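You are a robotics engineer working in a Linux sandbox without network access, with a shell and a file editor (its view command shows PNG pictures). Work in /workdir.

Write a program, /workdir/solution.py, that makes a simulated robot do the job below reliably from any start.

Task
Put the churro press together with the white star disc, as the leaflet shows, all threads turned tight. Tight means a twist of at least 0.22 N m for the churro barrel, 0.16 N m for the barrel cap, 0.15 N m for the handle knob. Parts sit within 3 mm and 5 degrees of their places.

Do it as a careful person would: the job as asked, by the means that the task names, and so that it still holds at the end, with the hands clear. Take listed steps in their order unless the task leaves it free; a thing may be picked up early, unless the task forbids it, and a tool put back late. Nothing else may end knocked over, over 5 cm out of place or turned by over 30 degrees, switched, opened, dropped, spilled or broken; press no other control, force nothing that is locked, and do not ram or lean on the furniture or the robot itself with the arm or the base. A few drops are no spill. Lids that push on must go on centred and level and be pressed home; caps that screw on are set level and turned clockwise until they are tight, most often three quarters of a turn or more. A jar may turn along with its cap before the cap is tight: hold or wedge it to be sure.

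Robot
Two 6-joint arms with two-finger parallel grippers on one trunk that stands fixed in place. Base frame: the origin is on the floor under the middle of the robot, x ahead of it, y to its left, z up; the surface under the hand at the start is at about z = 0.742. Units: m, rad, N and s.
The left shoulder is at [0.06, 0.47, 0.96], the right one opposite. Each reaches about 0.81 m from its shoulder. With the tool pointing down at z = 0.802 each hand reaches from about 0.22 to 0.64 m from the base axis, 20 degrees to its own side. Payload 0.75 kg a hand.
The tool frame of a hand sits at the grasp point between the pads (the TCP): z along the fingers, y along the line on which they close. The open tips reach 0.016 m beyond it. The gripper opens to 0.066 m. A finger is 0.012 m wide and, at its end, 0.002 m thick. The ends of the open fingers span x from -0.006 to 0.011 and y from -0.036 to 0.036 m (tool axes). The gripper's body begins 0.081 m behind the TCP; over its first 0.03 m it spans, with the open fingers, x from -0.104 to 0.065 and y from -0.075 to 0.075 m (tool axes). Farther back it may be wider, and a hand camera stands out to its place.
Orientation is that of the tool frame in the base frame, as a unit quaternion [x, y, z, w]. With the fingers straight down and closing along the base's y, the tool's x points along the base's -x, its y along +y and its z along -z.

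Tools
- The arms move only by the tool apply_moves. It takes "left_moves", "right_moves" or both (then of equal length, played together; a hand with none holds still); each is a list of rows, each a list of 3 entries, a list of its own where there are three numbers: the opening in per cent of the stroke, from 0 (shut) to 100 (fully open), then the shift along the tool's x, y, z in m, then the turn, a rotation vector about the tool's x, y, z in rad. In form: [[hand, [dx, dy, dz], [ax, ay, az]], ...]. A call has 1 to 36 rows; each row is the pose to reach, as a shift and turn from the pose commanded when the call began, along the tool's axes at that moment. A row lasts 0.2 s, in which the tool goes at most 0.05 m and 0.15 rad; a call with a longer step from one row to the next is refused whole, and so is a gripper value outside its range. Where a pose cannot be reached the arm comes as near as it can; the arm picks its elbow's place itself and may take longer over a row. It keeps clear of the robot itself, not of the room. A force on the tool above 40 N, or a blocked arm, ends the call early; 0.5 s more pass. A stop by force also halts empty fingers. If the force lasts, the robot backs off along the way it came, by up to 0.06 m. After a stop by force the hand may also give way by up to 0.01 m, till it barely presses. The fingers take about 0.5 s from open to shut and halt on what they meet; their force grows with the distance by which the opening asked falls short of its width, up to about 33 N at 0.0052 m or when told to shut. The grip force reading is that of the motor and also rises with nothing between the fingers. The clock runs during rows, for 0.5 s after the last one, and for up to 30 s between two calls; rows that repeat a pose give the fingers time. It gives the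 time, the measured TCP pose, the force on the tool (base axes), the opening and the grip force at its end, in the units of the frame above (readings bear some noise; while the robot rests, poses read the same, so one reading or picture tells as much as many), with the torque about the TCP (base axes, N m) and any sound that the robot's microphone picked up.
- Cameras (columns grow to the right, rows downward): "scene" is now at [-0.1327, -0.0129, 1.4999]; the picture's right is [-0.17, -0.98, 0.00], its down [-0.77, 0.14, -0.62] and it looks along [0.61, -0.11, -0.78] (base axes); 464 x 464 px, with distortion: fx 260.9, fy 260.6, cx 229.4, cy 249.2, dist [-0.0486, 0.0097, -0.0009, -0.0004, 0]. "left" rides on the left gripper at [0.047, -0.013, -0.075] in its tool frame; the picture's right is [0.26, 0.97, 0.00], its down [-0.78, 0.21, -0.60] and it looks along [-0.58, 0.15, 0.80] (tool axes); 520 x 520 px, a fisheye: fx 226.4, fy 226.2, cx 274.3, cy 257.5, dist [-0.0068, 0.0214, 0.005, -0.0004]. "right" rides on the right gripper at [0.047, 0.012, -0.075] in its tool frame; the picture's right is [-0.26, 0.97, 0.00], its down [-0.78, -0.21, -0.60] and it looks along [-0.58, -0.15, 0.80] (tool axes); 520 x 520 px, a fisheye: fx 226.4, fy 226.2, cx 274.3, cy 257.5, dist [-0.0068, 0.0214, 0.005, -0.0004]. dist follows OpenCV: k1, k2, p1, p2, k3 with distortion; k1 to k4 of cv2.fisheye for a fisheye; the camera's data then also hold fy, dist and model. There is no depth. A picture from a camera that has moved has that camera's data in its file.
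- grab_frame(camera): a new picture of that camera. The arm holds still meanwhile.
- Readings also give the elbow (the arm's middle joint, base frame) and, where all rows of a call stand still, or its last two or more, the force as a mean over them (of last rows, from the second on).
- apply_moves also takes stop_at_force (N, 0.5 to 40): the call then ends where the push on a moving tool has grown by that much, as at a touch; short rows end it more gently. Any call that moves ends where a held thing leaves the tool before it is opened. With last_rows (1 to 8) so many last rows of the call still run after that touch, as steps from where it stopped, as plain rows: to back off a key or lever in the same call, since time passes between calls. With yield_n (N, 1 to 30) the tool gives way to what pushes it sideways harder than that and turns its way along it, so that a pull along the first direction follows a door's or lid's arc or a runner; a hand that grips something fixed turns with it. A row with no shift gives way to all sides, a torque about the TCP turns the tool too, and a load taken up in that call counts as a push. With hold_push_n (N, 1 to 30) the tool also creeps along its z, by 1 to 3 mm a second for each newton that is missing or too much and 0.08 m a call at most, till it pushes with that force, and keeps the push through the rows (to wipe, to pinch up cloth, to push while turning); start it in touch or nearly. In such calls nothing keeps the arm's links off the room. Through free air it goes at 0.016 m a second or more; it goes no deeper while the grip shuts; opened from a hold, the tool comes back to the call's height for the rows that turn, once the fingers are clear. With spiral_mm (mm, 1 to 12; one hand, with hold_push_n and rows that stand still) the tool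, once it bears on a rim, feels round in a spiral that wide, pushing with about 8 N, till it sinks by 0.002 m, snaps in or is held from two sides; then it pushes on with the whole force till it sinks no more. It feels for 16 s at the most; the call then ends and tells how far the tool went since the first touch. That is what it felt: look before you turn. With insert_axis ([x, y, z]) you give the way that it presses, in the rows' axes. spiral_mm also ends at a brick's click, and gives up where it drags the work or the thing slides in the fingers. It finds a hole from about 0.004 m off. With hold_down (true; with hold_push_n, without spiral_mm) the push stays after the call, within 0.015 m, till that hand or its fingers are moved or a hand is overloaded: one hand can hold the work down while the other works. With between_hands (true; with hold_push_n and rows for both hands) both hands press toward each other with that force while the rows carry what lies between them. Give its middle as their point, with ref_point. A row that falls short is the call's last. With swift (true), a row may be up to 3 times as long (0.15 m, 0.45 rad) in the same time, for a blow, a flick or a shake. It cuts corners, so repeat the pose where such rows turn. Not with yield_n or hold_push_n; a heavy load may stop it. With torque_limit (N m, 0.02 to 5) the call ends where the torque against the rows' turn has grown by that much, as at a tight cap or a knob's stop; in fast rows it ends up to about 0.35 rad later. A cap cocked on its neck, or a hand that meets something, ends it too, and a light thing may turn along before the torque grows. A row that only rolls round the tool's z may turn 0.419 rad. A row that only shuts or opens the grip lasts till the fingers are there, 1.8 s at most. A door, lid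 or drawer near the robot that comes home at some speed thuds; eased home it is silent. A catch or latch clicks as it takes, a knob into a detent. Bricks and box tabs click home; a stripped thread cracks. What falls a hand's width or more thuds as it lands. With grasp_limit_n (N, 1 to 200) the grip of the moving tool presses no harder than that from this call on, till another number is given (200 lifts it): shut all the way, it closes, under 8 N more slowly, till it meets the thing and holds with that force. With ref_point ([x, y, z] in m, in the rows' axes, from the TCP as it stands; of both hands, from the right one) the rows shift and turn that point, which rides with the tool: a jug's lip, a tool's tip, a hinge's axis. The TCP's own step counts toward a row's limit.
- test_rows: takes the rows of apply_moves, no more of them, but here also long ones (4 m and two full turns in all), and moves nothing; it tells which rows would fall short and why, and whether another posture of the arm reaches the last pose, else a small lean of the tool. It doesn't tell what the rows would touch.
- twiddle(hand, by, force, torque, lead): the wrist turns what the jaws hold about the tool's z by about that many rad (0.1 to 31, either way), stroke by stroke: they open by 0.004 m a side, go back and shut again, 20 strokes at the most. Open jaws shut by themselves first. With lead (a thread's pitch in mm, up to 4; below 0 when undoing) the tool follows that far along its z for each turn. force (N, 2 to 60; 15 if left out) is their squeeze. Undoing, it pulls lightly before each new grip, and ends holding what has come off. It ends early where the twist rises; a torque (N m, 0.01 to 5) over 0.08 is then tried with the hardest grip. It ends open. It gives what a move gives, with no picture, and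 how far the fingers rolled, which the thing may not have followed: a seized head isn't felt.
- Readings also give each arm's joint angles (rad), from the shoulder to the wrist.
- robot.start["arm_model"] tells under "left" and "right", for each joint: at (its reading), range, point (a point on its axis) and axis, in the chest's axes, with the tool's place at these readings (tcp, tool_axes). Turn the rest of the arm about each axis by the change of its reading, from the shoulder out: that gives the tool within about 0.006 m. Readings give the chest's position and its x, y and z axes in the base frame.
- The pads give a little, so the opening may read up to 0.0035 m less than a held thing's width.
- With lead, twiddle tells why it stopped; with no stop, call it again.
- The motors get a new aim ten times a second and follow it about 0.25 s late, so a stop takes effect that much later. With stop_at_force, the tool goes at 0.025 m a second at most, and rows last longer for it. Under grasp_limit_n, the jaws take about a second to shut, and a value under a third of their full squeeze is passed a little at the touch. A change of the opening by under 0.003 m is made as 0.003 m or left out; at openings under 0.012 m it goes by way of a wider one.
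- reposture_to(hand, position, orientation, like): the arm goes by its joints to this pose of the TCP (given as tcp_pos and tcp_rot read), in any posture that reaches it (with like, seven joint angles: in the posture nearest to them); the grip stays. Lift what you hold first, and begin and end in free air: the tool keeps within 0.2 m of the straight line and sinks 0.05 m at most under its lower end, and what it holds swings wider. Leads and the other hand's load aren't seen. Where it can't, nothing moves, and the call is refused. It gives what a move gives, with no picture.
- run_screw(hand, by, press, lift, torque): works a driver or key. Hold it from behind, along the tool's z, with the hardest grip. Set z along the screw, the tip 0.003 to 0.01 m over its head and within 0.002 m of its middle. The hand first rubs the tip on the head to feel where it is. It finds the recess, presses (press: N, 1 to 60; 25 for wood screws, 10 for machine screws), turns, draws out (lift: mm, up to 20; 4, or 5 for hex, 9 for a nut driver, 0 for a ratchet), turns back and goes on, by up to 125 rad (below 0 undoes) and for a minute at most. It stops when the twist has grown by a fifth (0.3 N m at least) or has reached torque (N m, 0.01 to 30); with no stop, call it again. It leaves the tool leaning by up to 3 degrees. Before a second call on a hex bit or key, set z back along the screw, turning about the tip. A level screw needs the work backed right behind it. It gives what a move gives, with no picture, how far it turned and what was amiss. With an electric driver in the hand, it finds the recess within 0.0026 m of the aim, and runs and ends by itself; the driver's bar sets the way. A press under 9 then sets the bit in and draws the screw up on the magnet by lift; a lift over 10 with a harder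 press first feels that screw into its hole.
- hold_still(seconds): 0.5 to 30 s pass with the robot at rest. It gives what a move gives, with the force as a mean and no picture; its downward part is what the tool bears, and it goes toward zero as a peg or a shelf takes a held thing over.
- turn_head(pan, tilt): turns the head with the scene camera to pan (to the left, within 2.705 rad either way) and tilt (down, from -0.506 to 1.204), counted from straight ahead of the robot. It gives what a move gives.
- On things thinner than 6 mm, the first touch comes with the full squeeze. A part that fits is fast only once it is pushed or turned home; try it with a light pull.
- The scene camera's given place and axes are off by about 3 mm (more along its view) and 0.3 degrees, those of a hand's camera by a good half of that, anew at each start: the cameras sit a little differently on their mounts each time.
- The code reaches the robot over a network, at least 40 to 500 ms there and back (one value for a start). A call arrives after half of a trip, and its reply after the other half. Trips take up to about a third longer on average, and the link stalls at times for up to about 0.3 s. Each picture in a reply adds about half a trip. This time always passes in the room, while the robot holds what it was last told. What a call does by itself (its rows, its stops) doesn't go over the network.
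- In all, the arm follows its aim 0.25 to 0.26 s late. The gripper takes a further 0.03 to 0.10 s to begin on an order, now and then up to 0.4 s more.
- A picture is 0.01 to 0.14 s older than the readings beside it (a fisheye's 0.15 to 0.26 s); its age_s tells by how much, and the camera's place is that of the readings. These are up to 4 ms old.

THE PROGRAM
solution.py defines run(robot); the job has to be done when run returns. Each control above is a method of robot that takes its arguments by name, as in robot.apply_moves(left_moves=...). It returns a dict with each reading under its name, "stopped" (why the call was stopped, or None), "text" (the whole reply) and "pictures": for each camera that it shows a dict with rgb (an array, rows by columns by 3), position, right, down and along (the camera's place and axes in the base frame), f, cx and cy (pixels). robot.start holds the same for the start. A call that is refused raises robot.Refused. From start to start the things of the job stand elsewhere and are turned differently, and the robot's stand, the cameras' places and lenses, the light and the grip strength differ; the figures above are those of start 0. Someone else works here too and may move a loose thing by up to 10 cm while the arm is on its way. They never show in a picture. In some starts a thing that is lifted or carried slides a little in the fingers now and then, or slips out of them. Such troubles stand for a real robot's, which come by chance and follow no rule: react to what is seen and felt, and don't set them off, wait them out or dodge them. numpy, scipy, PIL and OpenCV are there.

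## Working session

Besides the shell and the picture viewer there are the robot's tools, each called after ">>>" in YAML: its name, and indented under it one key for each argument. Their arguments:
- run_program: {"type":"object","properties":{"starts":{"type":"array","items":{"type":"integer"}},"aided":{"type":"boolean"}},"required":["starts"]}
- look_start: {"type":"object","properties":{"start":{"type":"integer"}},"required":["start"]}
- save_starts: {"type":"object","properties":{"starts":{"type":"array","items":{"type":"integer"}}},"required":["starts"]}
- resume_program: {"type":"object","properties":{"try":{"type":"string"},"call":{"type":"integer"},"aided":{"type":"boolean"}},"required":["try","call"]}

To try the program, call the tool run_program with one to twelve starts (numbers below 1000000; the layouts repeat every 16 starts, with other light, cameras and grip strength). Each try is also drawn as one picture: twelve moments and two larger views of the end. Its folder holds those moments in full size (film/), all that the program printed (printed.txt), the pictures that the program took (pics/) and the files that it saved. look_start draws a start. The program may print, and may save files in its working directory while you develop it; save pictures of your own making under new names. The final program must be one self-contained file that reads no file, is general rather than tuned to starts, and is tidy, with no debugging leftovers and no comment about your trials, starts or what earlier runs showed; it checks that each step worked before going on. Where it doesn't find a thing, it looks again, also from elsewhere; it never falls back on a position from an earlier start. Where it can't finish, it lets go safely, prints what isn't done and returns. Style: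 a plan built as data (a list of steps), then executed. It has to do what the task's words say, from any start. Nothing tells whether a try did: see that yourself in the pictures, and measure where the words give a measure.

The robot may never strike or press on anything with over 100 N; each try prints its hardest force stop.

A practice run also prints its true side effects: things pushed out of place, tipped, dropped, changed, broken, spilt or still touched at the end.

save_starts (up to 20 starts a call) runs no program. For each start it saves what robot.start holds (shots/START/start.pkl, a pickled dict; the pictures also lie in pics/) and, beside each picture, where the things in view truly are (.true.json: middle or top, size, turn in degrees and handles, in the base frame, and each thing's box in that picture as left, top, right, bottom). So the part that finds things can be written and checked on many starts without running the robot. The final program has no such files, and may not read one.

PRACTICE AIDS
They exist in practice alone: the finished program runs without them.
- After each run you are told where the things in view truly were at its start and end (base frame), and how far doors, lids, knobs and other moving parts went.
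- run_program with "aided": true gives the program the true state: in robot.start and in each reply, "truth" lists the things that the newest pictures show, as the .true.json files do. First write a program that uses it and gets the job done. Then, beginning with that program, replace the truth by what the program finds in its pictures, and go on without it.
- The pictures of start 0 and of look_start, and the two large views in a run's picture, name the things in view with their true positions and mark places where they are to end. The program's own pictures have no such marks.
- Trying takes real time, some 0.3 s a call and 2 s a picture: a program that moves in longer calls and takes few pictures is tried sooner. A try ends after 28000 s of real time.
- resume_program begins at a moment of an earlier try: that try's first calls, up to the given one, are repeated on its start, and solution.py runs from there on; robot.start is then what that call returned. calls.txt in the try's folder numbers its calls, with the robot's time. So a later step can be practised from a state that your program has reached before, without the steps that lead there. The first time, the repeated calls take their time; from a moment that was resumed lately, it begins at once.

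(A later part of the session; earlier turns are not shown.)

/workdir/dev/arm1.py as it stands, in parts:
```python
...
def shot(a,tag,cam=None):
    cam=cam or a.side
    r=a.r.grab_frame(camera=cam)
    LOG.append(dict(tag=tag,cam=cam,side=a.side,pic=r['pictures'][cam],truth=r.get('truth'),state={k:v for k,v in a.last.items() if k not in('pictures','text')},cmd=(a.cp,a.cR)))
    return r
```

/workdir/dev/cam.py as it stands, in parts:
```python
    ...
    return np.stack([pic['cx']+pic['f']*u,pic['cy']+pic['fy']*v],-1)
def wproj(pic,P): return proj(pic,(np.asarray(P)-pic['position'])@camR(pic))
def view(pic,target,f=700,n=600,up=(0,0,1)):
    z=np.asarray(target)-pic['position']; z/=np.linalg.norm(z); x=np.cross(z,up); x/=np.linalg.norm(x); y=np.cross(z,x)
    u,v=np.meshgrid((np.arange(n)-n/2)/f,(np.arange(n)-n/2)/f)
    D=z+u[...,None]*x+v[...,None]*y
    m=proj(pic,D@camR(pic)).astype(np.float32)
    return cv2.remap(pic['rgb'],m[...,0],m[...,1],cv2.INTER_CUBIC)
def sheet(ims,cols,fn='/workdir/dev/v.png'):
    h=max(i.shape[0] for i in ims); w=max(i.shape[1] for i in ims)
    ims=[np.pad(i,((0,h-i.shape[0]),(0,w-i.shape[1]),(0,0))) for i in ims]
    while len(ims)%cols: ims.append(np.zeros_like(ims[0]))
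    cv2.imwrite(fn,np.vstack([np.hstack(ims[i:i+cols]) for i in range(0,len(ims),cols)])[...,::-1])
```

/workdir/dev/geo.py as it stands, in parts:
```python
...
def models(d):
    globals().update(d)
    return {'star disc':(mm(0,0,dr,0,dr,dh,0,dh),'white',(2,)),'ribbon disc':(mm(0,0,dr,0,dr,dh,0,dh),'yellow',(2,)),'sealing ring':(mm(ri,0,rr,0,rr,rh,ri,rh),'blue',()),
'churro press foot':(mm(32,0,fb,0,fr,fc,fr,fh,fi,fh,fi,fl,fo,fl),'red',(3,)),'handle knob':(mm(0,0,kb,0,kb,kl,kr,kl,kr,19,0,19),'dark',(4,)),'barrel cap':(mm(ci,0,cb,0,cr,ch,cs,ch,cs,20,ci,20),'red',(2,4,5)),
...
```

View /workdir/dev/v.png

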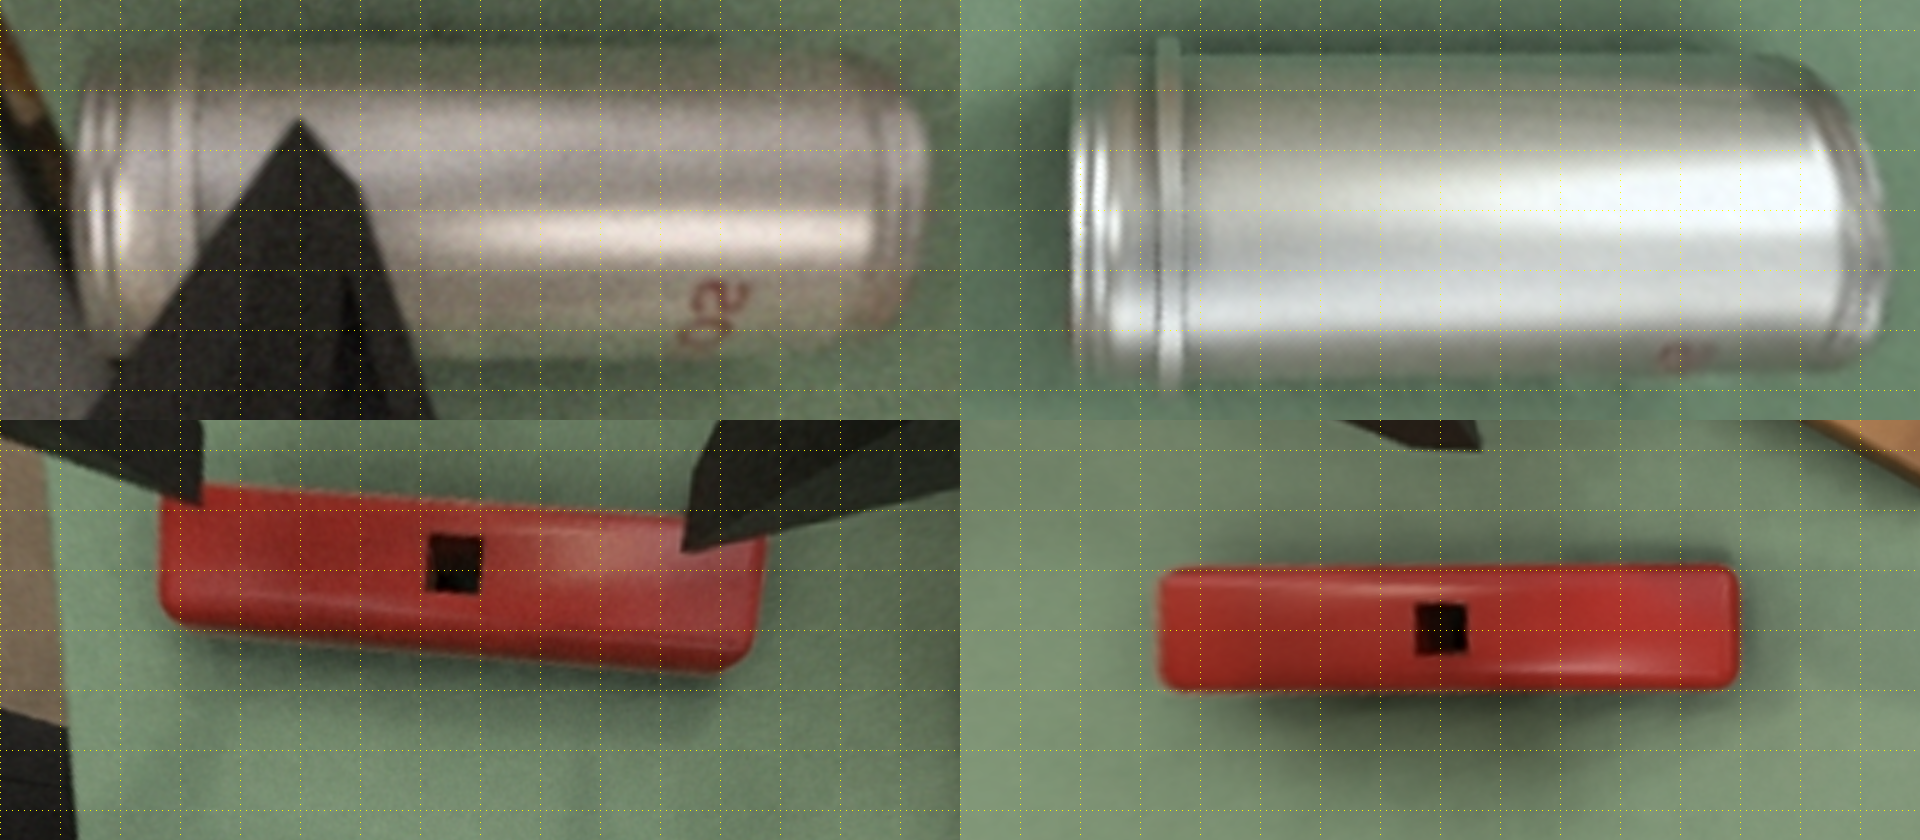

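```bash
cd /workdir; mkdir -p src; cat > src/a_geometry.py <<'E'
"""Assembles the churro press with two arms.

The parts are found by fitting their outlines to the pictures. One Kalman filter keeps their poses together
with the errors of the arms and cameras, so every picture also calibrates the robot. PLAN, at the end of the
file, lists the steps of the leaflet; each is carried out, checked and, if need be, tried again.
"""
import itertools
from dataclasses import dataclass, field

import cv2
import numpy as np
from scipy import ndimage
from scipy.spatial import cKDTree
from scipy.spatial.transform import Rotation

MM = 0.001
DEG = np.pi / 180
UP = np.array([0.0, 0.0, 1.0])
SIDES = ("left", "right")


class Setback(Exception):
    """A step did not go as it should."""


# ---------------------------------------------------------------- poses (4 x 4 matrices)

def norm(v):
    return np.linalg.norm(v, axis=-1)


def unit(v):
    return v / np.maximum(norm(v), 1e-12)[..., None]


def shift(x=0.0, y=0.0, z=0.0):
    pose = np.eye(4)
    pose[:3, 3] = x, y, z
    return pose


def turn(axis, angle):
    i, j = {"x": (1, 2), "y": (2, 0), "z": (0, 1)}[axis]
    pose = np.eye(4)
    pose[i, i] = pose[j, j] = np.cos(angle)
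    pose[j, i] = np.sin(angle)
    pose[i, j] = -pose[j, i]
    return pose


def inverse(pose):
    back = np.eye(4)
    back[:3, :3] = pose[:3, :3].T
    back[:3, 3] = -pose[:3, 3] @ pose[:3, :3]
    return back


def carry(pose, points):
    return np.asarray(points) @ pose[:3, :3].T + pose[:3, 3]


def nudged(pose, twist):
    """The pose shifted by twist[:3] and turned about its own origin by twist[3:], both in the outer axes."""
    new = pose.copy()
    new[:3, :3] = cv2.Rodrigues(np.array(twist[3:], float))[0] @ pose[:3, :3]
    new[:3, 3] += twist[:3]
    return new


def gap(start, end):
    """The twist that nudges one pose into the other."""
    return np.r_[end[:3, 3] - start[:3, 3], Rotation.from_matrix(end[:3, :3] @ start[:3, :3].T).as_rotvec()]


def slope(function, x, entries):
    """How the pose function(x) moves with each of the given entries of x."""
    here, columns = function(x), np.zeros((6, len(x)))
    for i in entries:
        near = x.copy()
        near[i] += 1e-6
        change = (function(near) - here) / 1e-6
        spin = change[:3, :3] @ here[:3, :3].T
        columns[:, i] = *change[:3, 3], spin[2, 1], spin[0, 2], spin[1, 0]
    return columns


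def lean(pose):
    return np.arccos(np.clip(pose[2, 2], -1, 1))


def heading(pose):
    return np.arctan2(pose[1, 0], pose[0, 0])


def wrap(angle, period=2 * np.pi):
    return (angle + period / 2) % period - period / 2


def ramp(value, zero, one):
    return np.clip((value - zero) / (one - zero), 0, 1)


# ---------------------------------------------------------------- the arms (the left mirrors the right)

MIRROR = np.diag([1.0, -1.0, 1.0, 1.0])
DOWN = turn("y", np.pi)
SHOULDER = shift(0.06, -0.47, 0.96)
UPPER_ARM = shift(0.0595, 0, 0.3)
FOREARM, HAND = 0.3, 0.1997
JOINT_LOW = np.array([-3.054, -1.815, 0.035, -3.054, -1.832, -3.054])
JOINT_HIGH = np.array([3.054, 1.221, 3.106, 3.054, 2.199, 3.054])
STROKE = 0.0665


def sided(side, pose):
    return MIRROR @ pose @ MIRROR if side == "left" else pose


def links(side, q):
    """The frames of elbow, wrist and tool."""
    elbow = SHOULDER @ turn("z", q[0]) @ turn("y", q[1]) @ UPPER_ARM
    wrist = elbow @ turn("y", q[2] - np.pi / 2) @ shift(FOREARM)
    tool = wrist @ turn("x", q[3]) @ turn("y", q[4] + np.pi / 2) @ turn("z", q[5]) @ shift(z=HAND)
    return sided(side, elbow), sided(side, wrist), sided(side, tool)


def postures(side, tool):
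    """The joint angles that give a tool pose: one set for each way of bending the wrist, or none."""
    tool = sided(side, tool)
    wrist = tool[:3, 3] - HAND * tool[:3, 2] - SHOULDER[:3, 3]
    upper, crank = norm(UPPER_ARM[:3, 3]), np.arctan2(UPPER_ARM[0, 3], UPPER_ARM[2, 3])
    cosine = (wrist @ wrist - upper ** 2 - FOREARM ** 2) / (2 * upper * FOREARM)
    if abs(cosine) > 1:
        return []
    bend = np.arccos(cosine)
    waist, elbow = np.arctan2(wrist[1], wrist[0]), bend + crank
    shoulder = (np.arctan2(np.hypot(*wrist[:2]), wrist[2]) - crank
                - np.arctan2(FOREARM * np.sin(bend), upper + FOREARM * cosine))
    rest = turn("y", np.pi / 2 - shoulder - elbow) @ turn("z", -waist) @ tool
    found = []
    for way in (1, -1):
        roll, pitch = np.arctan2(way * rest[1, 2], -way * rest[2, 2]), way * np.arccos(np.clip(rest[0, 2], -1, 1))
        spin = heading(turn("y", -pitch - np.pi / 2) @ turn("x", -roll) @ rest)
        found.append(np.array([waist, shoulder, elbow, roll, pitch, spin]))
    return found


def burden(q):
    """Roughly the torque of the arm's own weight on each joint."""
    forearm = q[1] + q[2] - np.pi / 2
    hand = 0.8 * (np.cos(forearm) * np.cos(q[4]) - np.sin(forearm) * np.sin(q[4]) * np.cos(q[3]))
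    elbow = hand + 3.8 * np.cos(forearm)
    return np.array([0, elbow + 6.6 * np.sin(q[1] + 0.2), elbow, 0, hand, 0])
E
cat > src/b_shapes.py <<'E'
# ---------------------------------------------------------------- the parts

class Shape:
    """A solid made of lofts. A loft is (colour, rings of corners, indices of the rings that show as creases)."""

    def __init__(self, *lofts):
        quads, normals, paints, edges = [], [], [], []
        for colour, rings, creases in lofts:
            paint = COLOURS.index(colour)
            ahead = np.roll(rings, -1, 1)
            above, across = np.roll(rings, -1, 0), np.roll(ahead, -1, 0)
            normal = unit(np.cross(across - rings, above - ahead))
            quads.append(np.stack([rings, ahead, across, above], 2).reshape(-1, 4, 3))
            normals.append(normal.reshape(-1, 3))
            paints += [paint] * len(quads[-1])
            for k, i in np.ndindex(rings.shape[:2]):
                for end, first, second, crease in ((ahead[k, i], normal[k, i], normal[k - 1, i], k in creases),
                                                   (above[k, i], normal[k, i - 1], normal[k, i], False)):
                    run = end - rings[k, i]
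                    if np.cross(first, second) @ run > 1e-9 and norm(run) > 0.2 * MM:
                        count = int(norm(run) / (2 * MM)) + 1
                        edges += [(*(rings[k, i] + run * (n + 0.5) / count), *unit(run), *first, *second,
                                   crease, paint) for n in range(count)]
        edges = np.array(edges)
        self.quads, self.normals, self.paints = np.vstack(quads), np.vstack(normals), np.array(paints)
        self.points, self.runs, self.first, self.second = np.split(edges[:, :12], 4, axis=1)
        self.creased, self.edge_paints = edges[:, 12] > 0, edges[:, 13].astype(int)
        self.middle = (self.points.min(0) + self.points.max(0)) / 2
        self.reach = norm(self.points - self.middle).max()
        self.height = self.points[:, 2].max()
        self.skin = thinned(self.points, 3 * MM)
        self.hull = thinned(self.points, 14 * MM)

    def contour(self, pose, eye):
        """The edge points that face an eye: place, direction, outward side, paint, and which are only creases."""
        sight = carry(inverse(pose), eye) - self.points
        first, second = (sight * self.first).sum(1) > 0, (sight * self.second).sum(1) > 0
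        shown = (first != second) | (first & self.creased)
        axes = pose[:3, :3].T
        return (carry(pose, self.points[shown]), self.runs[shown] @ axes,
                unit(self.first + self.second)[shown] @ axes, self.edge_paints[shown], (first & second)[shown])

    def strike(self, pose, eye, points):
        """Where rays from the eye through the points meet the solid (1 is at the point), and the paint there."""
        back = inverse(pose)
        eye = carry(back, eye)
        rays = carry(back, points) - eye
        depth, paint = np.full(len(rays), np.inf), np.full(len(rays), -1)
        near = np.flatnonzero(norm(np.cross(unit(rays), self.middle - eye)) < self.reach)
        level = ((self.quads[:, 0] - eye) * self.normals).sum(1)
        facing = level < 0
        if len(near) and facing.any():
            corners = self.quads[facing] - eye
            walls = np.cross(corners, np.roll(corners, -1, 1))
            inside = np.all([rays[near] @ walls[:, k].T <= 0 for k in range(4)], axis=0)
            hits = np.where(inside, level[facing] / np.minimum(rays[near] @ self.normals[facing].T, -1e-12), np.inf)
            depth[near], paint[near] = hits.min(1), self.paints[facing][hits.argmin(1)]
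        return depth, paint


def spread(points, cell):
    """The indices of one point for each cell of a grid."""
    return np.unique(np.floor(points / cell), axis=0, return_index=True)[1]


def thinned(points, cell):
    return points[spread(points, cell)]


def turned(colour, profile, creases=()):
    """A loft turned from (radius, height) pairs in mm."""
    angle = np.arange(48) * np.pi / 24
    return colour, MM * np.array([np.c_[r * np.cos(angle), r * np.sin(angle), np.full(48, z)]
                                  for r, z in profile]), creases


def milled(colour, profile, creases=()):
    """A loft of rectangles with cut corners: (half length, half width, cut, height) in mm."""
    rings = [[(a, b - c, z), (a - c, b, z), (c - a, b, z), (-a, b - c, z),
              (-a, c - b, z), (c - a, -b, z), (a - c, -b, z), (a, c - b, z)] for a, b, c, z in profile]
    return colour, MM * np.array(rings, float), creases


def block(colour, half_length, half_width, bottom, top):
    return milled(colour, [(0, 0, 0, bottom), (half_length, half_width, 0.1, bottom),
                           (half_length, half_width, 0.1, top), (0, 0, 0, top)])


@dataclass
class Kind:
    """What is known of a part beforehand."""
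    shape: Shape
    colour: str
    rests: tuple            # the leans of its axis at which it can lie, the usual one first
    symmetry: float = 0.0   # the turn about its axis after which it looks the same; 0 if round
    width: float = 0.0      # between the fingers
    grips: tuple = ()       # heights on its axis at which the pads may take it

    def resting(self, tilt):
        """The pose in which it lies at that lean, with its middle over the origin."""
        pose = turn("y", tilt) @ shift(*-self.shape.middle)
        return shift(z=-carry(pose, self.shape.points)[:, 2].min()) @ pose


COLOURS = ("red", "blue", "yellow", "white", "steel", "dark", "wood", "green", "other")
DISC_PROFILE = [(0, 0), (24.8, 0), (24.8, 5.6), (0, 5.6)]
BOARD_HALF, BOARD_HEIGHT = (125 * MM, 40 * MM), 18 * MM
FLANGE = (15 * MM, 19 * MM)
SQUARE = (147 * MM, 161 * MM)
SQUARE_HALF = 4.3 * MM

KINDS = {
    "board": Kind(Shape(block("wood", 125, 40, 0, 18)), "wood", (0,), np.pi),
    "ribbon disc": Kind(Shape(turned("yellow", DISC_PROFILE, (2,))), "yellow", (0,)),
    "star disc": Kind(Shape(turned("white", DISC_PROFILE, (2,))), "white", (0,), 0, 49.6 * MM, (3.5 * MM,)),
    "ring": Kind(Shape(turned("blue", [(18, 0), (24.7, 0), (24.7, 3.5), (18, 3.5)])),
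                 "blue", (0,), 0, 49.4 * MM, (2 * MM,)),
    "foot": Kind(Shape(turned("red", [(32, 0), (35.3, 0), (28.8, 11.5), (28.8, 35.7), (25.7, 35.7), (25.7, 17.5),
                                      (17.7, 17.5), (17.7, 14), (25, 14)])),
                 "red", (0, np.pi), 0, 57.6 * MM, (25 * MM,)),
    "barrel": Kind(Shape(turned("steel", [(22, 0), (24.7, 0), (24.7, 15), (28, 15), (28, 19), (25, 19), (25, 120),
                                          (22, 120)])),
                   "steel", (92 * DEG, 0, np.pi), 0, 50 * MM, (95 * MM, 75 * MM, 55 * MM)),
    "plunger": Kind(Shape(turned("white", [(0, 0), (21.2, 0), (21.2, 11.2), (6.15, 11.2), (6.15, 147), (0, 147)], (2,)),
                          turned("steel", [(0, 161), (3, 161), (3, 172.7), (0, 172.7)])),
                    "white", (0, 96.5 * DEG), 0, 12.3 * MM, (138 * MM,)),
    "cap": Kind(Shape(turned("red", [(25.5, 0), (28.5, 0), (28.85, 13.6), (11.6, 13.6), (11.6, 20), (6.4, 20),
                                     (6.4, 11), (25.5, 11)], (2, 4, 5))),
                "red", (0, np.pi), 0, 57.6 * MM, (7.5 * MM,)),
    "handle": Kind(Shape(milled("red", [(4.6, 4.6, 0.1, 0), (48.5, 9.5, 1, 0), (50, 11, 1.6, 1.5), (50, 11, 1.6, 12.8),
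                                        (48.5, 9.5, 1, 14.3), (4.6, 4.6, 0.1, 14.3)], (5,))),
                   "red", (0,), np.pi, 22 * MM, (7.5 * MM,)),
    "knob": Kind(Shape(turned("dark", [(0, 0), (9, 0), (9, 3.4), (12.9, 4), (12.9, 16.5), (12.2, 19), (0, 19)])),
                 "dark", (0, np.pi / 2, np.pi), 0, 26 * MM, (12 * MM,)),
}
E
cat > src/c_vision.py <<'E'
# ---------------------------------------------------------------- seeing

TABLE_HEIGHT = 0.742
TABLE_COLOUR = np.array([120.0, 155.0, 125.0])
CELL = 4 * MM
GRID = np.stack(np.meshgrid(np.arange(0.14, 0.95, CELL), np.arange(-0.6, 0.7, CELL), indexing="ij"), -1)
MOUNTS = {"left": nudged(np.eye(4), [0.04714, -0.01387, -0.07633, -0.54384, -0.41833, 1.26447]),
          "right": nudged(np.eye(4), [0.04647, 0.01221, -0.07487, -0.44804, -0.58298, 1.76])}
# A finger's outline as its camera sees it (tool axes, y counted from the pad). The first three edges are exact.
FINGER = MM * np.array([(-25.9, 6.87, -51.26), (-1.65, -0.03, 15.88), (8.3, 0.4, 17.27), (17.4, 22.15, -30.07),
                        (31, 27, -42), (34, 28, -56), (30, 28, -74), (-38, 7, -74)])


def plane(height):
    return np.dstack([GRID, np.full(GRID.shape[:2], height)])


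def sample(image, pixels, smooth=cv2.INTER_LINEAR):
    """The image's values at an array of pixels, 0 outside it."""
    if not pixels.size:
        return np.zeros(pixels.shape[:-1] + image.shape[2:], image.dtype)
    spots = pixels.astype(np.float32).reshape(len(pixels), -1, 2)
    return cv2.remap(image, spots, None, smooth).reshape(pixels.shape[:-1] + image.shape[2:])


class Picture:
    """One frame of a camera, with the place it was taken from and a map for each colour."""

    def __init__(self, camera, shot, eye):
        self.camera, self.shot, self.eye = camera, shot, eye
        self.clear = np.ones(shot["rgb"].shape[:2], np.float32)
        self.rgb = self.maps = None

    def project(self, points, eye=None):
        x, y, z = np.moveaxis(carry(inverse(self.eye if eye is None else eye), points), -1, 0)
        k = self.shot["dist"]
        if self.shot["model"] == "fisheye":
            off = np.hypot(x, y) + 1e-12
            angle = np.arctan2(off, z)
            scale = angle * np.polyval([*k[3::-1], 1], angle ** 2) / off
            u, v = x * scale, y * scale
        else:
            x, y = np.clip([x, y] / np.maximum(z, 1e-3), -3, 3)
            square = x * x + y * y
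            scale = np.polyval([k[4], k[1], k[0], 1], square)
            u = x * scale + 2 * k[2] * x * y + k[3] * (square + 2 * x * x)
            v = y * scale + 2 * k[3] * x * y + k[2] * (square + 2 * y * y)
        return np.stack([self.shot["cx"] + self.shot["f"] * u, self.shot["cy"] + self.shot["fy"] * v], -1)

    def mask_hand(self, tool, opening):
        """Marks what the camera's own hand and the rim of its lens hide."""
        clear = np.zeros(self.clear.shape, np.uint8)
        cv2.circle(clear, (round(self.shot["cx"]), round(self.shot["cy"])), round(1.14 * self.shot["f"]), 1, -1)
        rail = MM * np.array([(22, -200, -66), (22, 200, -66), (22, 200, -120), (22, -200, -120)])
        for corners in [(FINGER + (0, opening / 2, 0)) * (1, way, 1) for way in (1, -1)] + [rail]:
            line = np.linspace(corners, np.roll(corners, -1, 0), 30, axis=1).reshape(-1, 3)
            cv2.fillPoly(clear, [self.project(carry(tool, line)).round().astype(np.int32)], 0)
        self.clear = cv2.erode(clear, np.ones((7, 7), np.uint8), borderValue=0).astype(np.float32)

    def shows(self, points):
        return sample(self.clear, self.project(points)) > 0.99

    def develop(self, table_colour):
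        """Balances the colours on the table's green and sorts them."""
        self.rgb = (self.shot["rgb"] * (TABLE_COLOUR / table_colour)).astype(np.float32)
        smooth = cv2.GaussianBlur(self.rgb, (0, 0), 0.6) + 4
        red, green, blue = np.moveaxis(smooth, -1, 0)
        total = red + green + blue
        warm, sallow, light = (red - green) / total, (green - blue) / total, total / TABLE_COLOUR.sum()
        grey = ramp(warm, -0.065, -0.02) * ramp(warm + sallow, 0.17, 0.1) * ramp(warm + sallow, -0.12, -0.06)
        table = ramp(warm, -0.025, -0.06) * ramp(sallow, -0.03, 0.01)
        maps = {"red": ramp(warm - 1.5 * abs(sallow), 0.02, 0.14),
                "blue": ramp(warm + sallow, 0, -0.15),
                "yellow": ramp(sallow, 0.17, 0.28),
                "white": grey * ramp(light, 0.55, 0.85),
                "steel": grey,
                "dark": ramp(light, 0.75, 0.45) * ramp(warm, -0.09, -0.04) * ramp(warm, 0.09, 0.05),
                "wood": ramp(warm, 0, 0.06) * ramp(sallow, 0.03, 0.07) * ramp(sallow, 0.28, 0.2),
                "green": table,
                "other": 1 - table}
        self.maps = {colour: image.astype(np.float32) for colour, image in maps.items()}

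    def tint(self, paints, pixels):
        """How much each row of pixels has the colour given for that row."""
        values = np.zeros(pixels.shape[:-1])
        for paint in set(paints):
            values[paints == paint] = sample(self.maps[COLOURS[paint]], pixels[paints == paint])
        return values

    def outward(self, points, runs, sides):
        """The pixels of edge points and the edges' outward normals in the picture."""
        pixels = self.project(points)
        normals = unit(self.project(points + 1e-4 * runs) - pixels)[:, ::-1] * (1, -1)
        way = np.sign(((self.project(points + 1e-4 * sides) - pixels) * normals).sum(1))
        return pixels, normals * way[:, None]

    def edges(self, pixels, normals, paints, plain, spans):
        """How far along each normal the best edge lies, and whether there is one within its span.

        An edge has to lead out of the given colour, unless it is marked plain: then any step will do."""
        steps = np.arange(-np.ceil(spans.max()) - 3, np.ceil(spans.max()) + 3.1, 0.5)
        lines = pixels[:, None] + steps[:, None] * normals[:, None]
        beside = (normals[:, ::-1] * (1, -1))[:, None]
        colours = sum(sample(self.rgb, lines + k * beside, cv2.INTER_CUBIC) for k in (-1, 0, 1)) / 3
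        sharp = 2 * norm(ndimage.gaussian_filter1d(colours, 1.2, axis=1, order=1))
        tint = self.tint(paints, lines)
        leaves = np.where(plain[:, None], 1, np.roll(tint, 4, 1) - np.roll(tint, -4, 1))
        mirrors = (paints == COLOURS.index("steel")) & (spans < 4)
        leaves[mirrors] = 0.45 + 0.3 * leaves[mirrors]
        peaks = (sharp >= np.roll(sharp, 1, 1)) & (sharp > np.roll(sharp, -1, 1)) & (sharp > 5)
        within = (abs(steps) <= spans[:, None]) & (sample(self.clear, lines) > 0.99)
        merit = (peaks & within) * ramp(leaves, 0.3, 0.7) * np.minimum(sharp, 40)
        merit *= np.exp(-0.7 * (steps / spans[:, None]) ** 2)
        rows, best = np.arange(len(pixels)), merit.argmax(1)
        before, peak, after = (sharp[rows, np.clip(best + k, 0, len(steps) - 1)] for k in (-1, 0, 1))
        between = np.clip(0.5 * (before - after) / np.minimum(before - 2 * peak + after, -1e-6), -1, 1)
        return steps[best] + 0.5 * between, merit[rows, best] > 0


@dataclass
class Outline:
    """The edge points of one thing that a picture should show."""
    points: np.ndarray
    pixels: np.ndarray
    normals: np.ndarray
    paints: np.ndarray
    plain: np.ndarray


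class World:
    """A Kalman filter over the errors of the arms and cameras, the table's height and the poses of the parts.

    Each part's pose is kept relative to what bears it: the table, a hand or another part."""

    PLAY = np.array([0.6 * MM] * 3 + [0.25 * DEG] * 3)

    def __init__(self):
        doubts = {"table": [12 * MM], "scene": [4 * MM] * 3 + [0.35 * DEG] * 3}
        for side in SIDES:
            doubts[side, "offset"] = [0.025, 0.025, 0.03, 0.05, 0.045, 0.045]
            doubts[side, "sag"] = [0, 0.002, 0.002, 0, 0.004, 0]
            doubts[side, "play"] = self.PLAY
            doubts[side, "mount"] = [2 * MM] * 3 + [0.15 * DEG] * 3
        doubts.update({name: np.zeros(6) for name in KINDS})
        ends = np.cumsum([len(doubt) for doubt in doubts.values()])
        self.at = {key: np.arange(end - len(doubts[key]), end) for key, end in zip(doubts, ends)}
        self.state = np.zeros(ends[-1])
        self.doubt = np.diag(np.concatenate(list(doubts.values())) ** 2)
        self.bearer, self.placed = {}, {}
        self.joints, self.opening = {}, {}
        self.table_colour = {}
        self.bare = GRID[50:115:3, 110:230:3].reshape(-1, 2)
        self.missing = set()

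    # ---- what is believed

    def height(self):
        return self.pose("table")[2, 3]

    def bend(self, side, q, state=None):
        """By how much the joints truly stand beyond their readings."""
        state = self.state if state is None else state
        return state[self.at[side, "offset"]] + state[self.at[side, "sag"]] * (burden(q) - (0, 7, 3, 0, 0, 0))

    def tool(self, side, q, state=None):
        state = self.state if state is None else state
        return nudged(links(side, q + self.bend(side, q, state))[2], state[self.at[side, "play"]])

    def postures(self, side, tool):
        """The joint readings at which the tool truly has a pose."""
        found = postures(side, nudged(tool, -self.state[self.at[side, "play"]]))
        return [q - self.bend(side, q - self.bend(side, q)) for q in found]

    def pose(self, name, state=None):
        state = self.state if state is None else state
        if name == "table":
            return shift(z=TABLE_HEIGHT + state[self.at[name][0]])
        if name in SIDES:
            return self.tool(name, self.joints[name], state)
        return self.pose(self.bearer[name], state) @ nudged(self.placed[name], state[self.at[name]])

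    def relative(self, name, frame):
        return inverse(self.pose(frame)) @ self.pose(name)

    def entries(self, name):
        """The entries of the state on which a pose depends."""
        if name in SIDES:
            return [i for key in ("offset", "sag", "play") for i in self.at[name, key]]
        return list(self.at[name]) + (self.entries(self.bearer[name]) if name in KINDS else [])

    def root(self, name):
        return self.root(self.bearer[name]) if name in KINDS else name

    def borne(self, name):
        """All that rests on a thing, however indirectly."""
        return [each for part, bearer in self.bearer.items() if bearer == name for each in [part] + self.borne(part)]

    def put(self, name, bearer, pose):
        """Takes a part to be at that pose of the base frame, borne by that thing."""
        self.bearer[name], self.placed[name] = bearer, inverse(self.pose(bearer)) @ pose
        self.state[self.at[name]] = self.doubt[self.at[name]] = self.doubt[:, self.at[name]] = 0
        self.missing.discard(name)

    def loosen(self, name, shifts, turns, pivot=None):
        """Allows that a part has moved by about so much along and about its bearer's axes."""
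        lever = np.eye(6)
        if pivot is not None:
            lever[:3, 3:] = np.cross(self.placed[name][:3, 3] - pivot, np.eye(3))
        self.doubt[np.ix_(self.at[name], self.at[name])] += lever @ np.diag(np.r_[shifts, turns] ** 2) @ lever.T

    def let_slide(self, name, by):
        """Allows that a part has slid on the table."""
        spins = KINDS[name].symmetry or abs(self.pose(name)[2, 2]) < 0.9
        self.loosen(name, (by, by, 0), (0, 0, min(by / 0.06, 0.2) if spins else 0))

    def lay(self, name, pose, within):
        self.put(name, "table", pose)
        self.loosen(name, (0, 0, 0.15 * MM), (0.1 * DEG, 0.1 * DEG, 0))
        self.let_slide(name, within)

    def ground(self, spot):
        """The height of the table, or of the board, at a spot."""
        on_board = "board" in self.bearer and np.all(
            abs(carry(inverse(self.pose("board")), [*spot[:2], 0])[:2]) < BOARD_HALF)
        return self.height() + BOARD_HEIGHT * on_board

    # ---- what a camera should see

    def eye(self, camera, shot, state):
        if camera in SIDES:
            return self.pose(camera, state) @ nudged(MOUNTS[camera], state[self.at[camera, "mount"]])
        given = shift(*shot["position"])
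        given[:3, :3] = Rotation.from_matrix(np.c_[shot["right"], shot["down"], shot["along"]]).as_matrix()
        return given @ nudged(np.eye(4), state[self.at["scene"]])

    def picture(self, camera, shot):
        picture = Picture(camera, shot, self.eye(camera, shot, self.state))
        self.mask(picture)
        bare = np.c_[self.bare, np.full(len(self.bare), self.height())]
        pixels = thinned(picture.project(bare[picture.shows(bare)]), 3)
        colours = sample(cv2.blur(shot["rgb"], (3, 3)), pixels).astype(float) + 1
        greenness = (2 * colours[:, 1] - colours[:, 0] - colours[:, 2]) / colours.sum(1)
        green = (greenness > 0.08) & (colours[:, 1] > 1.05 * colours[:, 0]) & (colours[:, 1] > 40)
        if green.sum() > 30:
            self.table_colour[camera] = np.median(colours[green], axis=0)
        picture.develop(self.table_colour.get(camera, TABLE_COLOUR))
        return picture

    def mask(self, picture):
        """Marks where the robot hides the view."""
        if picture.camera in SIDES:
            picture.mask_hand(self.pose(picture.camera), self.opening[picture.camera])
        for side in set(SIDES) - {picture.camera}:
            centres, radii = self.balls(side, self.joints[side], self.opening[side])
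            sight = unit(centres - picture.eye[:3, 3])
            first = unit(np.cross(sight, (0.3, 0.5, 0.8)))
            angle = np.arange(12)[:, None, None] * np.pi / 6
            rims = centres + 1.15 * radii[:, None] * (np.cos(angle) * first + np.sin(angle) * np.cross(sight, first))
            for rim in picture.project(rims).swapaxes(0, 1)[sight @ picture.eye[:3, 2] > 0.2]:
                cv2.fillConvexPoly(picture.clear, rim.round().astype(np.int32), 0)

    def balls(self, side, q, opening):
        """The centres and radii of balls that fill an arm, the fingers first."""
        elbow, wrist, tool = links(side, q + self.bend(side, q))
        hand = hand_balls(side, opening)
        forearm = wrist[:3, 3] + np.linspace(0.1, 1, 10)[:, None] * (elbow[:3, 3] - wrist[:3, 3])
        centres = carry(nudged(tool, self.state[self.at[side, "play"]]), hand[:, :3])
        return np.vstack([centres, forearm]), np.r_[hand[:, 3], np.full(10, 38 * MM)]

    def strike(self, eye, points, poses):
        """How far along the rays through the points the first of the parts is met, and its paint."""
        depth, paint = np.full(len(points), np.inf), np.full(len(points), -1)
        for name, pose in poses.items():
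            hit, colour = KINDS[name].shape.strike(pose, eye, points)
            depth, paint = np.minimum(depth, hit), np.where(hit < depth, colour, paint)
        return depth, paint

    def outline(self, picture, name, poses):
        eye = picture.eye[:3, 3]
        points, runs, sides, paints, creases = KINDS[name].shape.contour(poses[name], eye)
        pixels, normals = picture.outward(points, runs, sides)
        keep = spread(np.c_[pixels, 2 * normals, 3 * creases], 2.5 if picture.camera in SIDES else 1.5)
        keep = keep[picture.shows(points[keep])]
        depth, behind = self.strike(eye, points[keep] + 0.15 * MM * sides[keep], poses)
        pale = [COLOURS.index("white"), COLOURS.index("steel")]
        plain = creases[keep] | (behind == paints[keep]) | (np.isin(behind, pale) & np.isin(paints[keep], pale))
        seen = depth > 0.997
        keep = keep[seen]
        return Outline(points[keep], pixels[keep], normals[keep], paints[keep], plain[seen])

    def finger_outline(self, picture, tool):
        edges = [(corners[k] + part * (corners[k + 1] - corners[k]), unit(corners[k + 1] - corners[k]), side)
                 for corners in ((FINGER + (0, self.opening[picture.camera] / 2, 0)) * (1, way, 1) for way in (1, -1))
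                 for k, side, parts in ((0, (-1, 0, 0), np.linspace(0, 0.96, 30)),
                                        (1, (0, 0, 1), np.linspace(0.25, 0.75, 8)),
                                        (2, (1, 0, 0.3), np.linspace(0.1, 1, 30))) for part in parts]
        points, runs, sides = np.array(edges, float).swapaxes(0, 1) @ tool[:3, :3].T
        points = points + tool[:3, 3]
        return Outline(points, *picture.outward(points, runs, sides),
                       np.full(len(edges), COLOURS.index("other")), np.zeros(len(edges), bool))

    # ---- learning from a picture

    def fit(self, picture, names):
        """Fits the named outlines (a side stands for its fingers). Gives the state, its doubt, and for each
        outline how many of its points should show and the share of those that lie on an edge."""
        camera = picture.camera
        entries = self.entries(camera) + list(self.at[camera, "mount"]) if camera in SIDES else self.at["scene"]
        eye_slope = slope(lambda x: self.eye(camera, picture.shot, x), self.state, entries)
        slopes = {name: slope(lambda x: self.pose(name, x), self.state, self.entries(name)) for name in names}
        state, doubt, support = self.state.copy(), self.doubt, {}
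        for narrowing in (1, 0.8, 0.55, 0.35, 0.2, 0.1, 0, 0):
            picture.eye = self.eye(camera, picture.shot, state)
            poses = {name: self.pose(name, state) for name in self.bearer if name not in self.missing}
            information, pull = np.zeros_like(doubt), np.zeros_like(state)
            for name in names:
                pose = self.pose(name, state)
                line = self.finger_outline(picture, pose) if name in SIDES else self.outline(picture, name, poses)
                support[name] = (len(line.points), 0.0)
                if len(line.points) < 10:
                    continue
                steep = np.array([((picture.project(line.points + 1e-5 * axis) - line.pixels) * line.normals).sum(1)
                                  for axis in np.eye(3)]).T / 1e-5
                rows = (np.c_[steep, np.cross(line.points - pose[:3, 3], steep)] @ slopes[name]
                        - np.c_[steep, np.cross(line.points - picture.eye[:3, 3], steep)] @ eye_slope)
                spans = 2 + narrowing * np.minimum(2.5 * np.sqrt(abs((rows @ self.doubt) * rows).sum(1)), 26)
                spans = np.minimum(spans, 2 + narrowing * 2.5 * np.sqrt(abs(((rows @ self.doubt) * rows).sum(1))))
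                offs, found = picture.edges(line.pixels, line.normals, line.paints, line.plain, spans)
                found &= ~line.plain | (spans < 4.5)
                scatter = spans / 5
                weights = found / (scatter ** 2 + offs ** 2) / (1 + found.sum() / 25)
                information += rows.T @ (rows * weights[:, None])
                pull += rows.T @ (weights * (offs + rows @ (state - self.state)))
                counts = np.where(line.plain, 0.3, 1)
                support[name] = (len(offs), float((found & (abs(offs) < 1.1)) @ counts / counts.sum()))
            doubt = np.linalg.solve(np.eye(len(state)) + self.doubt @ information, self.doubt)
            state = self.state + doubt @ pull
        return state, (doubt + doubt.T) / 2, support

    def accept(self, picture, state, doubt):
        self.state, self.doubt = state, doubt
        picture.eye = self.eye(picture.camera, picture.shot, state)

    def learn_mount(self, picture):
        """Finds how a hand's camera sits from where its fingers appear."""
        picture.clear[:] = 1
        state, doubt, support = self.fit(picture, [picture.camera])
        good = support[picture.camera][1] > 0.4
        self.accept(picture, *((state, doubt) if good else (self.state, self.doubt)))
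        self.mask(picture)

    def learn(self, picture, names=None):
        """Updates the belief from a picture, leaving out parts that are not as believed. Gives their support."""
        names = [name for name in names or self.bearer if name in self.bearer and name not in self.missing]
        for name in names:
            if self.bearer[name] == "table":
                self.let_slide(name, 0.15 * MM)
        results, eased = {}, set()
        while True:
            state, doubt, support = self.fit(picture, names)
            results.update(support)
            poor = [name for name, (count, share) in support.items() if count >= 10 and share < 0.45]
            if not poor:
                self.accept(picture, state, doubt)
                return {name: share for name, (count, share) in results.items() if count >= 10}
            for name in poor:
                if self.bearer[name] == "table" and support[name][0] >= 30 and name not in eased:
                    self.let_slide(name, 5 * MM)
                    eased.add(name)
                else:
                    names.remove(name)

    def relax(self, side, share):
        """Forgets a share of what was seen of an arm's play, as it moves."""
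        at = self.at[side, "play"]
        self.state[at] *= 1 - share
        self.doubt[at] *= 1 - share
        self.doubt[:, at] *= 1 - share
        self.doubt[at, at] += (1 - (1 - share) ** 2) * self.PLAY ** 2

    # ---- searching a picture

    def sightings(self, picture, name, rests):
        """The places where a part may lie, as (merit, pose), the best first."""
        kind, found = KINDS[name], []
        for tilt in rests:
            rest = kind.resting(tilt)
            level = self.height() + carry(rest, kind.shape.middle)[2] * (name != "plunger" or tilt > 0)
            blobs = (sample(picture.maps[kind.colour] * picture.clear, picture.project(plane(level))) > 0.5)
            if name == "plunger" and not tilt:
                blobs = ndimage.binary_opening(blobs, iterations=3)
            labels, count = ndimage.label(blobs)
            period = 2 * np.pi if abs(np.cos(tilt)) < 0.9 else kind.symmetry
            for label in range(1, count + 1):
                cells = GRID[labels == label]
                if not 0.1 * min(kind.shape.reach, 0.04) ** 2 < len(cells) * CELL ** 2 / np.pi < 3 * kind.shape.reach ** 2:
                    continue
                spot = cells.mean(0)
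                floor = self.height() if name == "board" else self.ground(spot)
                along = np.linalg.svd(cells - spot, full_matrices=False)[2][0]
                turns = np.arctan2(along[1], along[0]) + np.arange(0, period or 0.1, 15 * DEG)
                found.append(max((self.match(picture, name, shift(*spot, floor) @ turn("z", angle) @ rest)
                                  for angle in turns), key=lambda each: each[0]))
        return sorted(found, key=lambda each: -each[0])

    def match(self, picture, name, pose):
        """Slides a part to where its outline best parts its colour from the table's. Gives merit and pose."""
        merit = 0.0
        for step in (4 * MM, 1.3 * MM):
            line = self.outline(picture, name, {name: pose})
            points, normals = line.points[~line.plain], line.normals[~line.plain]
            if len(points) < 10:
                return 0.0, pose
            slides = step * np.array([(x, y, 0) for x in range(-5, 6) for y in range(-5, 6)])
            pixels = picture.project(points + slides[:, None])
            margin = normals * (1.8 if picture.camera in SIDES else 1.0)
            colour = picture.maps[KINDS[name].colour]
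            around = picture.maps["green" if pose[2, 3] < self.height() + 0.01 or lean(pose) > 0.1 else "wood"]
            merits = (sample(colour, pixels - margin) - sample(colour, pixels + margin)).mean(1)
            merits *= ramp(sample(around, pixels + 2.5 * margin).mean(1), 0.1, 0.45)
            merit, pose = merits.max(), shift(*slides[merits.argmax()]) @ pose
        return merit * ramp(picture.shows(carry(pose, KINDS[name].shape.hull)).mean(), 0.4, 0.9), pose


def hand_balls(side, opening):
    """Rows (x, y, z, radius) of balls that fill a hand, in its tool frame."""
    finger = FINGER_BALLS + (0, opening / 2, 0, 0)
    return np.vstack([finger, finger * (1, -1, 1, 1), BODY_BALLS * (1, -1 if side == "left" else 1, 1, 1)])


FINGER_BALLS = MM * np.array(
    [(x, 1.5, 14.5, 2) for x in (-3, 2, 7)] + [(x, 3, 9, 3.5) for x in (-3, 2, 7)]
    + [(x, 5.5, 1, 5.5) for x in (-3, 6)] + [(x, 9, -9, 8) for x in (-5, 7)]
    + [(x, 13, -22, 11) for x in (-8, 8)] + [(x, 16, -38, 12) for x in (-14, 0, 15)]
    + [(x, 17, -57, 14) for x in (-18, 0, 18)])
BODY_BALLS = MM * np.array(
    [(x, y, -85, 20) for x in (-23, 7) for y in (-62, -37, -12, 12, 37, 62)] + [(34, 12, -86, 13), (53, 12, -82, 16)]
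    + [(x, y, z, 17) for x, z in ((-103, -110), (-80, -120), (-55, -123)) for y in (-10, 10)]
    + [(-5, 0, -120, 38), (0, 0, -150, 42), (0, 0, -180, 38), (0, 0, -203, 36)])
E
cat > dev/lib.py <<'E'
import glob,pickle,json,sys,os,time
os.environ['OMP_NUM_THREADS']='1'; os.environ['OPENBLAS_NUM_THREADS']='1'
for f in sorted(glob.glob('/workdir/src/*.py')): exec(compile(open(f).read(),f,'exec'))
np.set_printoptions(suppress=True,linewidth=200,precision=3)
from cam import sheet
TN={'board':'disc board','ribbon disc':'ribbon disc','star disc':'star disc','ring':'sealing ring','foot':'churro press foot','barrel':'churro barrel','plunger':'plunger','cap':'barrel cap','handle':'cross handle','knob':'handle knob'}
def overlay(w,pic,S=2):
    im=cv2.resize(pic.shot['rgb'],None,fx=S,fy=S,interpolation=cv2.INTER_CUBIC); im[cv2.resize(pic.clear,None,fx=S,fy=S)<.5]//=2
    poses={n:w.pose(n) for n in w.bearer if n not in w.missing}
    for n in poses:
        o=w.outline(pic,n,poses)
        for u,p in zip(o.pixels,o.plain): cv2.circle(im,tuple(((u+.5)*S-.5).round().astype(int)),0 if S<3 else 1,(255,0,255) if p else (0,255,255),-1)
    return im
def truth(s):
    T={}
    for c in ['scene','left','right']:
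        for t in json.load(open(f'/workdir/shots/{s}/pics/000_{c}.true.json'))['things']: T[t['name']]=t
    return T
def errs(w,T): return {n:((carry(w.pose(n),KINDS[n].shape.middle)-T[TN[n]]['centre'])*1e3).round(1).tolist() for n in w.bearer if TN[n] in T}
def setstate(w,st):
    for s in SIDES: w.joints[s]=np.delete(st[s+'_joint angles'],2); w.opening[s]=st[s+'_opening']
E
cd dev; cat > t.py <<'E'
from lib import *
ims=[]
for s in(4,13,14):
    L=pickle.load(open(f'../runs/006_start{s}/log.pkl','rb')); w=World()
    st=[l for l in L if l['tag']=='move'][1]['state']; setstate(w,st); l=[l for l in L if l['tag']=='scene'][0]; T=truth(s)
    t0=time.time(); pic=w.picture('scene',l['pic'])
    for n,k in KINDS.items():
        c=w.sightings(pic,n,k.rests[:1]); print(n,[round(float(x[0]),2) for x in c[:3]],end='; ')
        if c: w.lay(n,c[0][1],.01)
    print(time.time()-t0); print({k:round(v,2) for k,v in w.learn(pic).items()},time.time()-t0); print(errs(w,T)); ims.append(overlay(w,pic,3)[450:950,300:1100])
    d=pickle.load(open(f'../shots/{s}/start.pkl','rb')); setstate(w,d)
    for side in SIDES:
        pic=w.picture(side,d['pictures'][side]); w.learn_mount(pic); print({k:round(v,2) for k,v in w.learn(pic).items()},time.time()-t0)
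        print(np.degrees(w.state[w.at[side,'offset']]).round(1),w.state[w.at[side,'mount']]*1e3)
        if side=='left': ims.append(overlay(w,pic)[150:650,100:900])
    print(errs(w,T))
sheet(ims,2)
E
python3 t.py
```

```text
board [0.41, 0.21, 0.2]; ribbon disc [0.29]; star disc [0.42, 0.38, 0.37]; ring []; foot [0.67, 0.16, 0.15]; barrel [0.45, 0.44, 0.3]; plunger [0.56, 0.23, 0.17]; cap [0.62, 0.52, 0.18]; handle [0.51, 0.32, 0.3]; knob [0.47, 0.32, 0.31]; 2.165809392929077
{'board': 0.86, 'ribbon disc': 1.0, 'star disc': 0.58, 'foot': 0.99, 'barrel': 0.59, 'plunger': 0.84, 'cap': 0.85, 'handle': 0.97, 'knob': 1.0} 2.3615686893463135
{'board': [1.9, 2.6, 0.7], 'ribbon disc': [0.8, 3.9, 0.5], 'star disc': [174.1, 260.0, -17.5], 'foot': [-1.9, 3.2, 0.5], 'barrel': [95.1, 569.9, 0.7], 'plunger': [3.1, 0.3, 1.0], 'cap': [-0.9, 3.1, 0.7], 'handle': [-2.4, -0.5, 0.8], 'knob': [-0.6, 4.4, 1.2]}
{'board': 0.82, 'ribbon disc': 1.0, 'foot': 0.94, 'barrel': 0.61, 'handle': 0.91, 'knob': 1.0} 2.8085224628448486
[ 1.2 -0.7  0.2 -2.  -1.5 -1.8] [ 1.312  0.761 -1.236  0.917 -0.644 -1.68 ]
{'board': 0.68, 'ribbon disc': 0.74, 'foot': 0.91, 'plunger': 0.77, 'handle': 0.88, 'knob': 0.5} 3.0721631050109863
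[ 0.3 -0.1 -0.  -0.5 -0.8  0.9] [ 0.147  0.071  0.087  0.003 -0.077  0.048]
{'board': [0.8, 2.6, -2.6], 'ribbon disc': [3.1, 3.7, -2.9], 'star disc': [176.4, 261.1, -20.9], 'foot': [1.2, 1.5, -2.9], 'barrel': [103.6, 573.2, -2.6], 'plunger': [7.6, -2.3, -2.3], 'cap': [2.4, 2.1, -2.7], 'handle': [0.5, -3.6, -2.5], 'knob': [2.5, 3.5, -2.2]}
board [0.49, 0.19, 0.16]; ribbon disc [0.48]; star disc [0.72, 0.53, 0.42]; ring []; foot [0.69, 0.23, 0.18]; barrel [0.44, 0.38, 0.36]; plunger [0.52, 0.26, 0.19]; cap [0.65, 0.48, 0.2]; handle [0.59, 0.34, 0.26]; knob [0.54, 0.4, 0.29]; 2.5627925395965576
{'board': 0.84, 'ribbon disc': 0.95, 'star disc': 1.0, 'foot': 0.96, 'barrel': 0.71, 'plunger': 0.86, 'cap': 0.78, 'handle': 0.98, 'knob': 0.79} 2.7823188304901123
{'board': [5.5, 3.4, -3.3], 'ribbon disc': [8.8, 3.4, -3.5], 'star disc': [9.0, 3.1, -3.5], 'foot': [6.5, 1.9, -3.5], 'barrel': [-77.3, 433.1, -3.3], 'plunger': [11.3, 0.1, -4.0], 'cap': [6.9, 0.8, -3.3], 'handle': [6.6, 1.5, -4.2], 'knob': [196.2, -208.4, -3.8]}
{'board': 0.83, 'ribbon disc': 0.86, 'star disc': 1.0, 'foot': 1.0, 'cap': 0.58, 'handle': 0.9, 'knob': 0.65} 3.0461323261260986
[ 0.2  0.6 -0.2 -2.1 -0.1 -1. ] [-1.328  1.662  0.558 -0.71  -0.703  0.662]
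{'board': 0.91, 'foot': 0.91, 'plunger': 0.81, 'cap': 0.89, 'handle': 0.92} 3.2997937202453613
[-0.2 -0.5  0.4  1.  -2.5  1.3] [ 0.344 -0.354  0.381 -0.231 -0.096  0.111]
{'board': [5.9, 5.5, -5.4], 'ribbon disc': [8.8, 5.3, -5.6], 'star disc': [9.2, 5.1, -5.6], 'foot': [6.6, 3.2, -5.6], 'barrel': [-77.4, 435.6, -5.4], 'plunger': [11.2, 1.4, -6.1], 'cap': [7.2, 1.2, -5.4], 'handle': [6.5, 2.9, -6.3], 'knob': [195.4, -208.5, -5.9]}
board [0.49, 0.18, 0.12]; ribbon disc [0.51, 0.51]; star disc [0.45, 0.43, 0.41]; ring []; foot [0.73, 0.22, 0.21]; barrel [0.38, 0.36, 0.32]; plunger [0.53, 0.2, 0.16]; cap [0.64, 0.52, 0.23]; handle [0.63, 0.31, 0.28]; knob [0.41, 0.32, 0.24]; 2.0281028747558594
{'board': 0.83, 'ribbon disc': 1.0, 'foot': 0.98, 'barrel': 0.53, 'plunger': 0.8, 'cap': 0.82, 'handle': 0.86, 'knob': 1.0} 2.2528462409973145
{'board': [14.3, 4.4, -15.7], 'ribbon disc': [9.1, 4.8, -15.9], 'star disc': [127.0, 240.1, -33.9], 'foot': [7.6, 1.1, -15.8], 'barrel': [110.5, 542.5, -14.6], 'plunger': [12.6, -3.8, -15.3], 'cap': [9.8, -1.0, -15.7], 'handle': [5.9, 1.8, -15.5], 'knob': [6.9, 2.8, -15.2]}
{'board': 0.69, 'ribbon disc': 0.79, 'handle': 0.89, 'knob': 1.0} 2.485305070877075
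[-1.8  1.1  0.2  2.4  0.6  0.8] [ 1.654  2.481 -1.077 -1.831 -0.159  1.521]
{'board': 0.68, 'foot': 0.96, 'plunger': 0.64, 'cap': 0.83, 'handle': 0.89} 2.7424230575561523
[-0.4  1.   1.2 -1.8 -1.6 -1.9] [-0.082 -0.294  0.502 -0.093 -0.073 -0.09 ]
{'board': [12.2, 6.4, -20.0], 'ribbon disc': [9.9, 7.1, -20.2], 'star disc': [127.0, 240.1, -38.2], 'foot': [8.1, 2.0, -20.2], 'barrel': [111.3, 546.2, -19.0], 'plunger': [12.7, -5.4, -19.7], 'cap': [10.0, -2.0, -20.0], 'handle': [5.3, 2.5, -19.9], 'knob': [8.2, 4.5, -19.5]}
```

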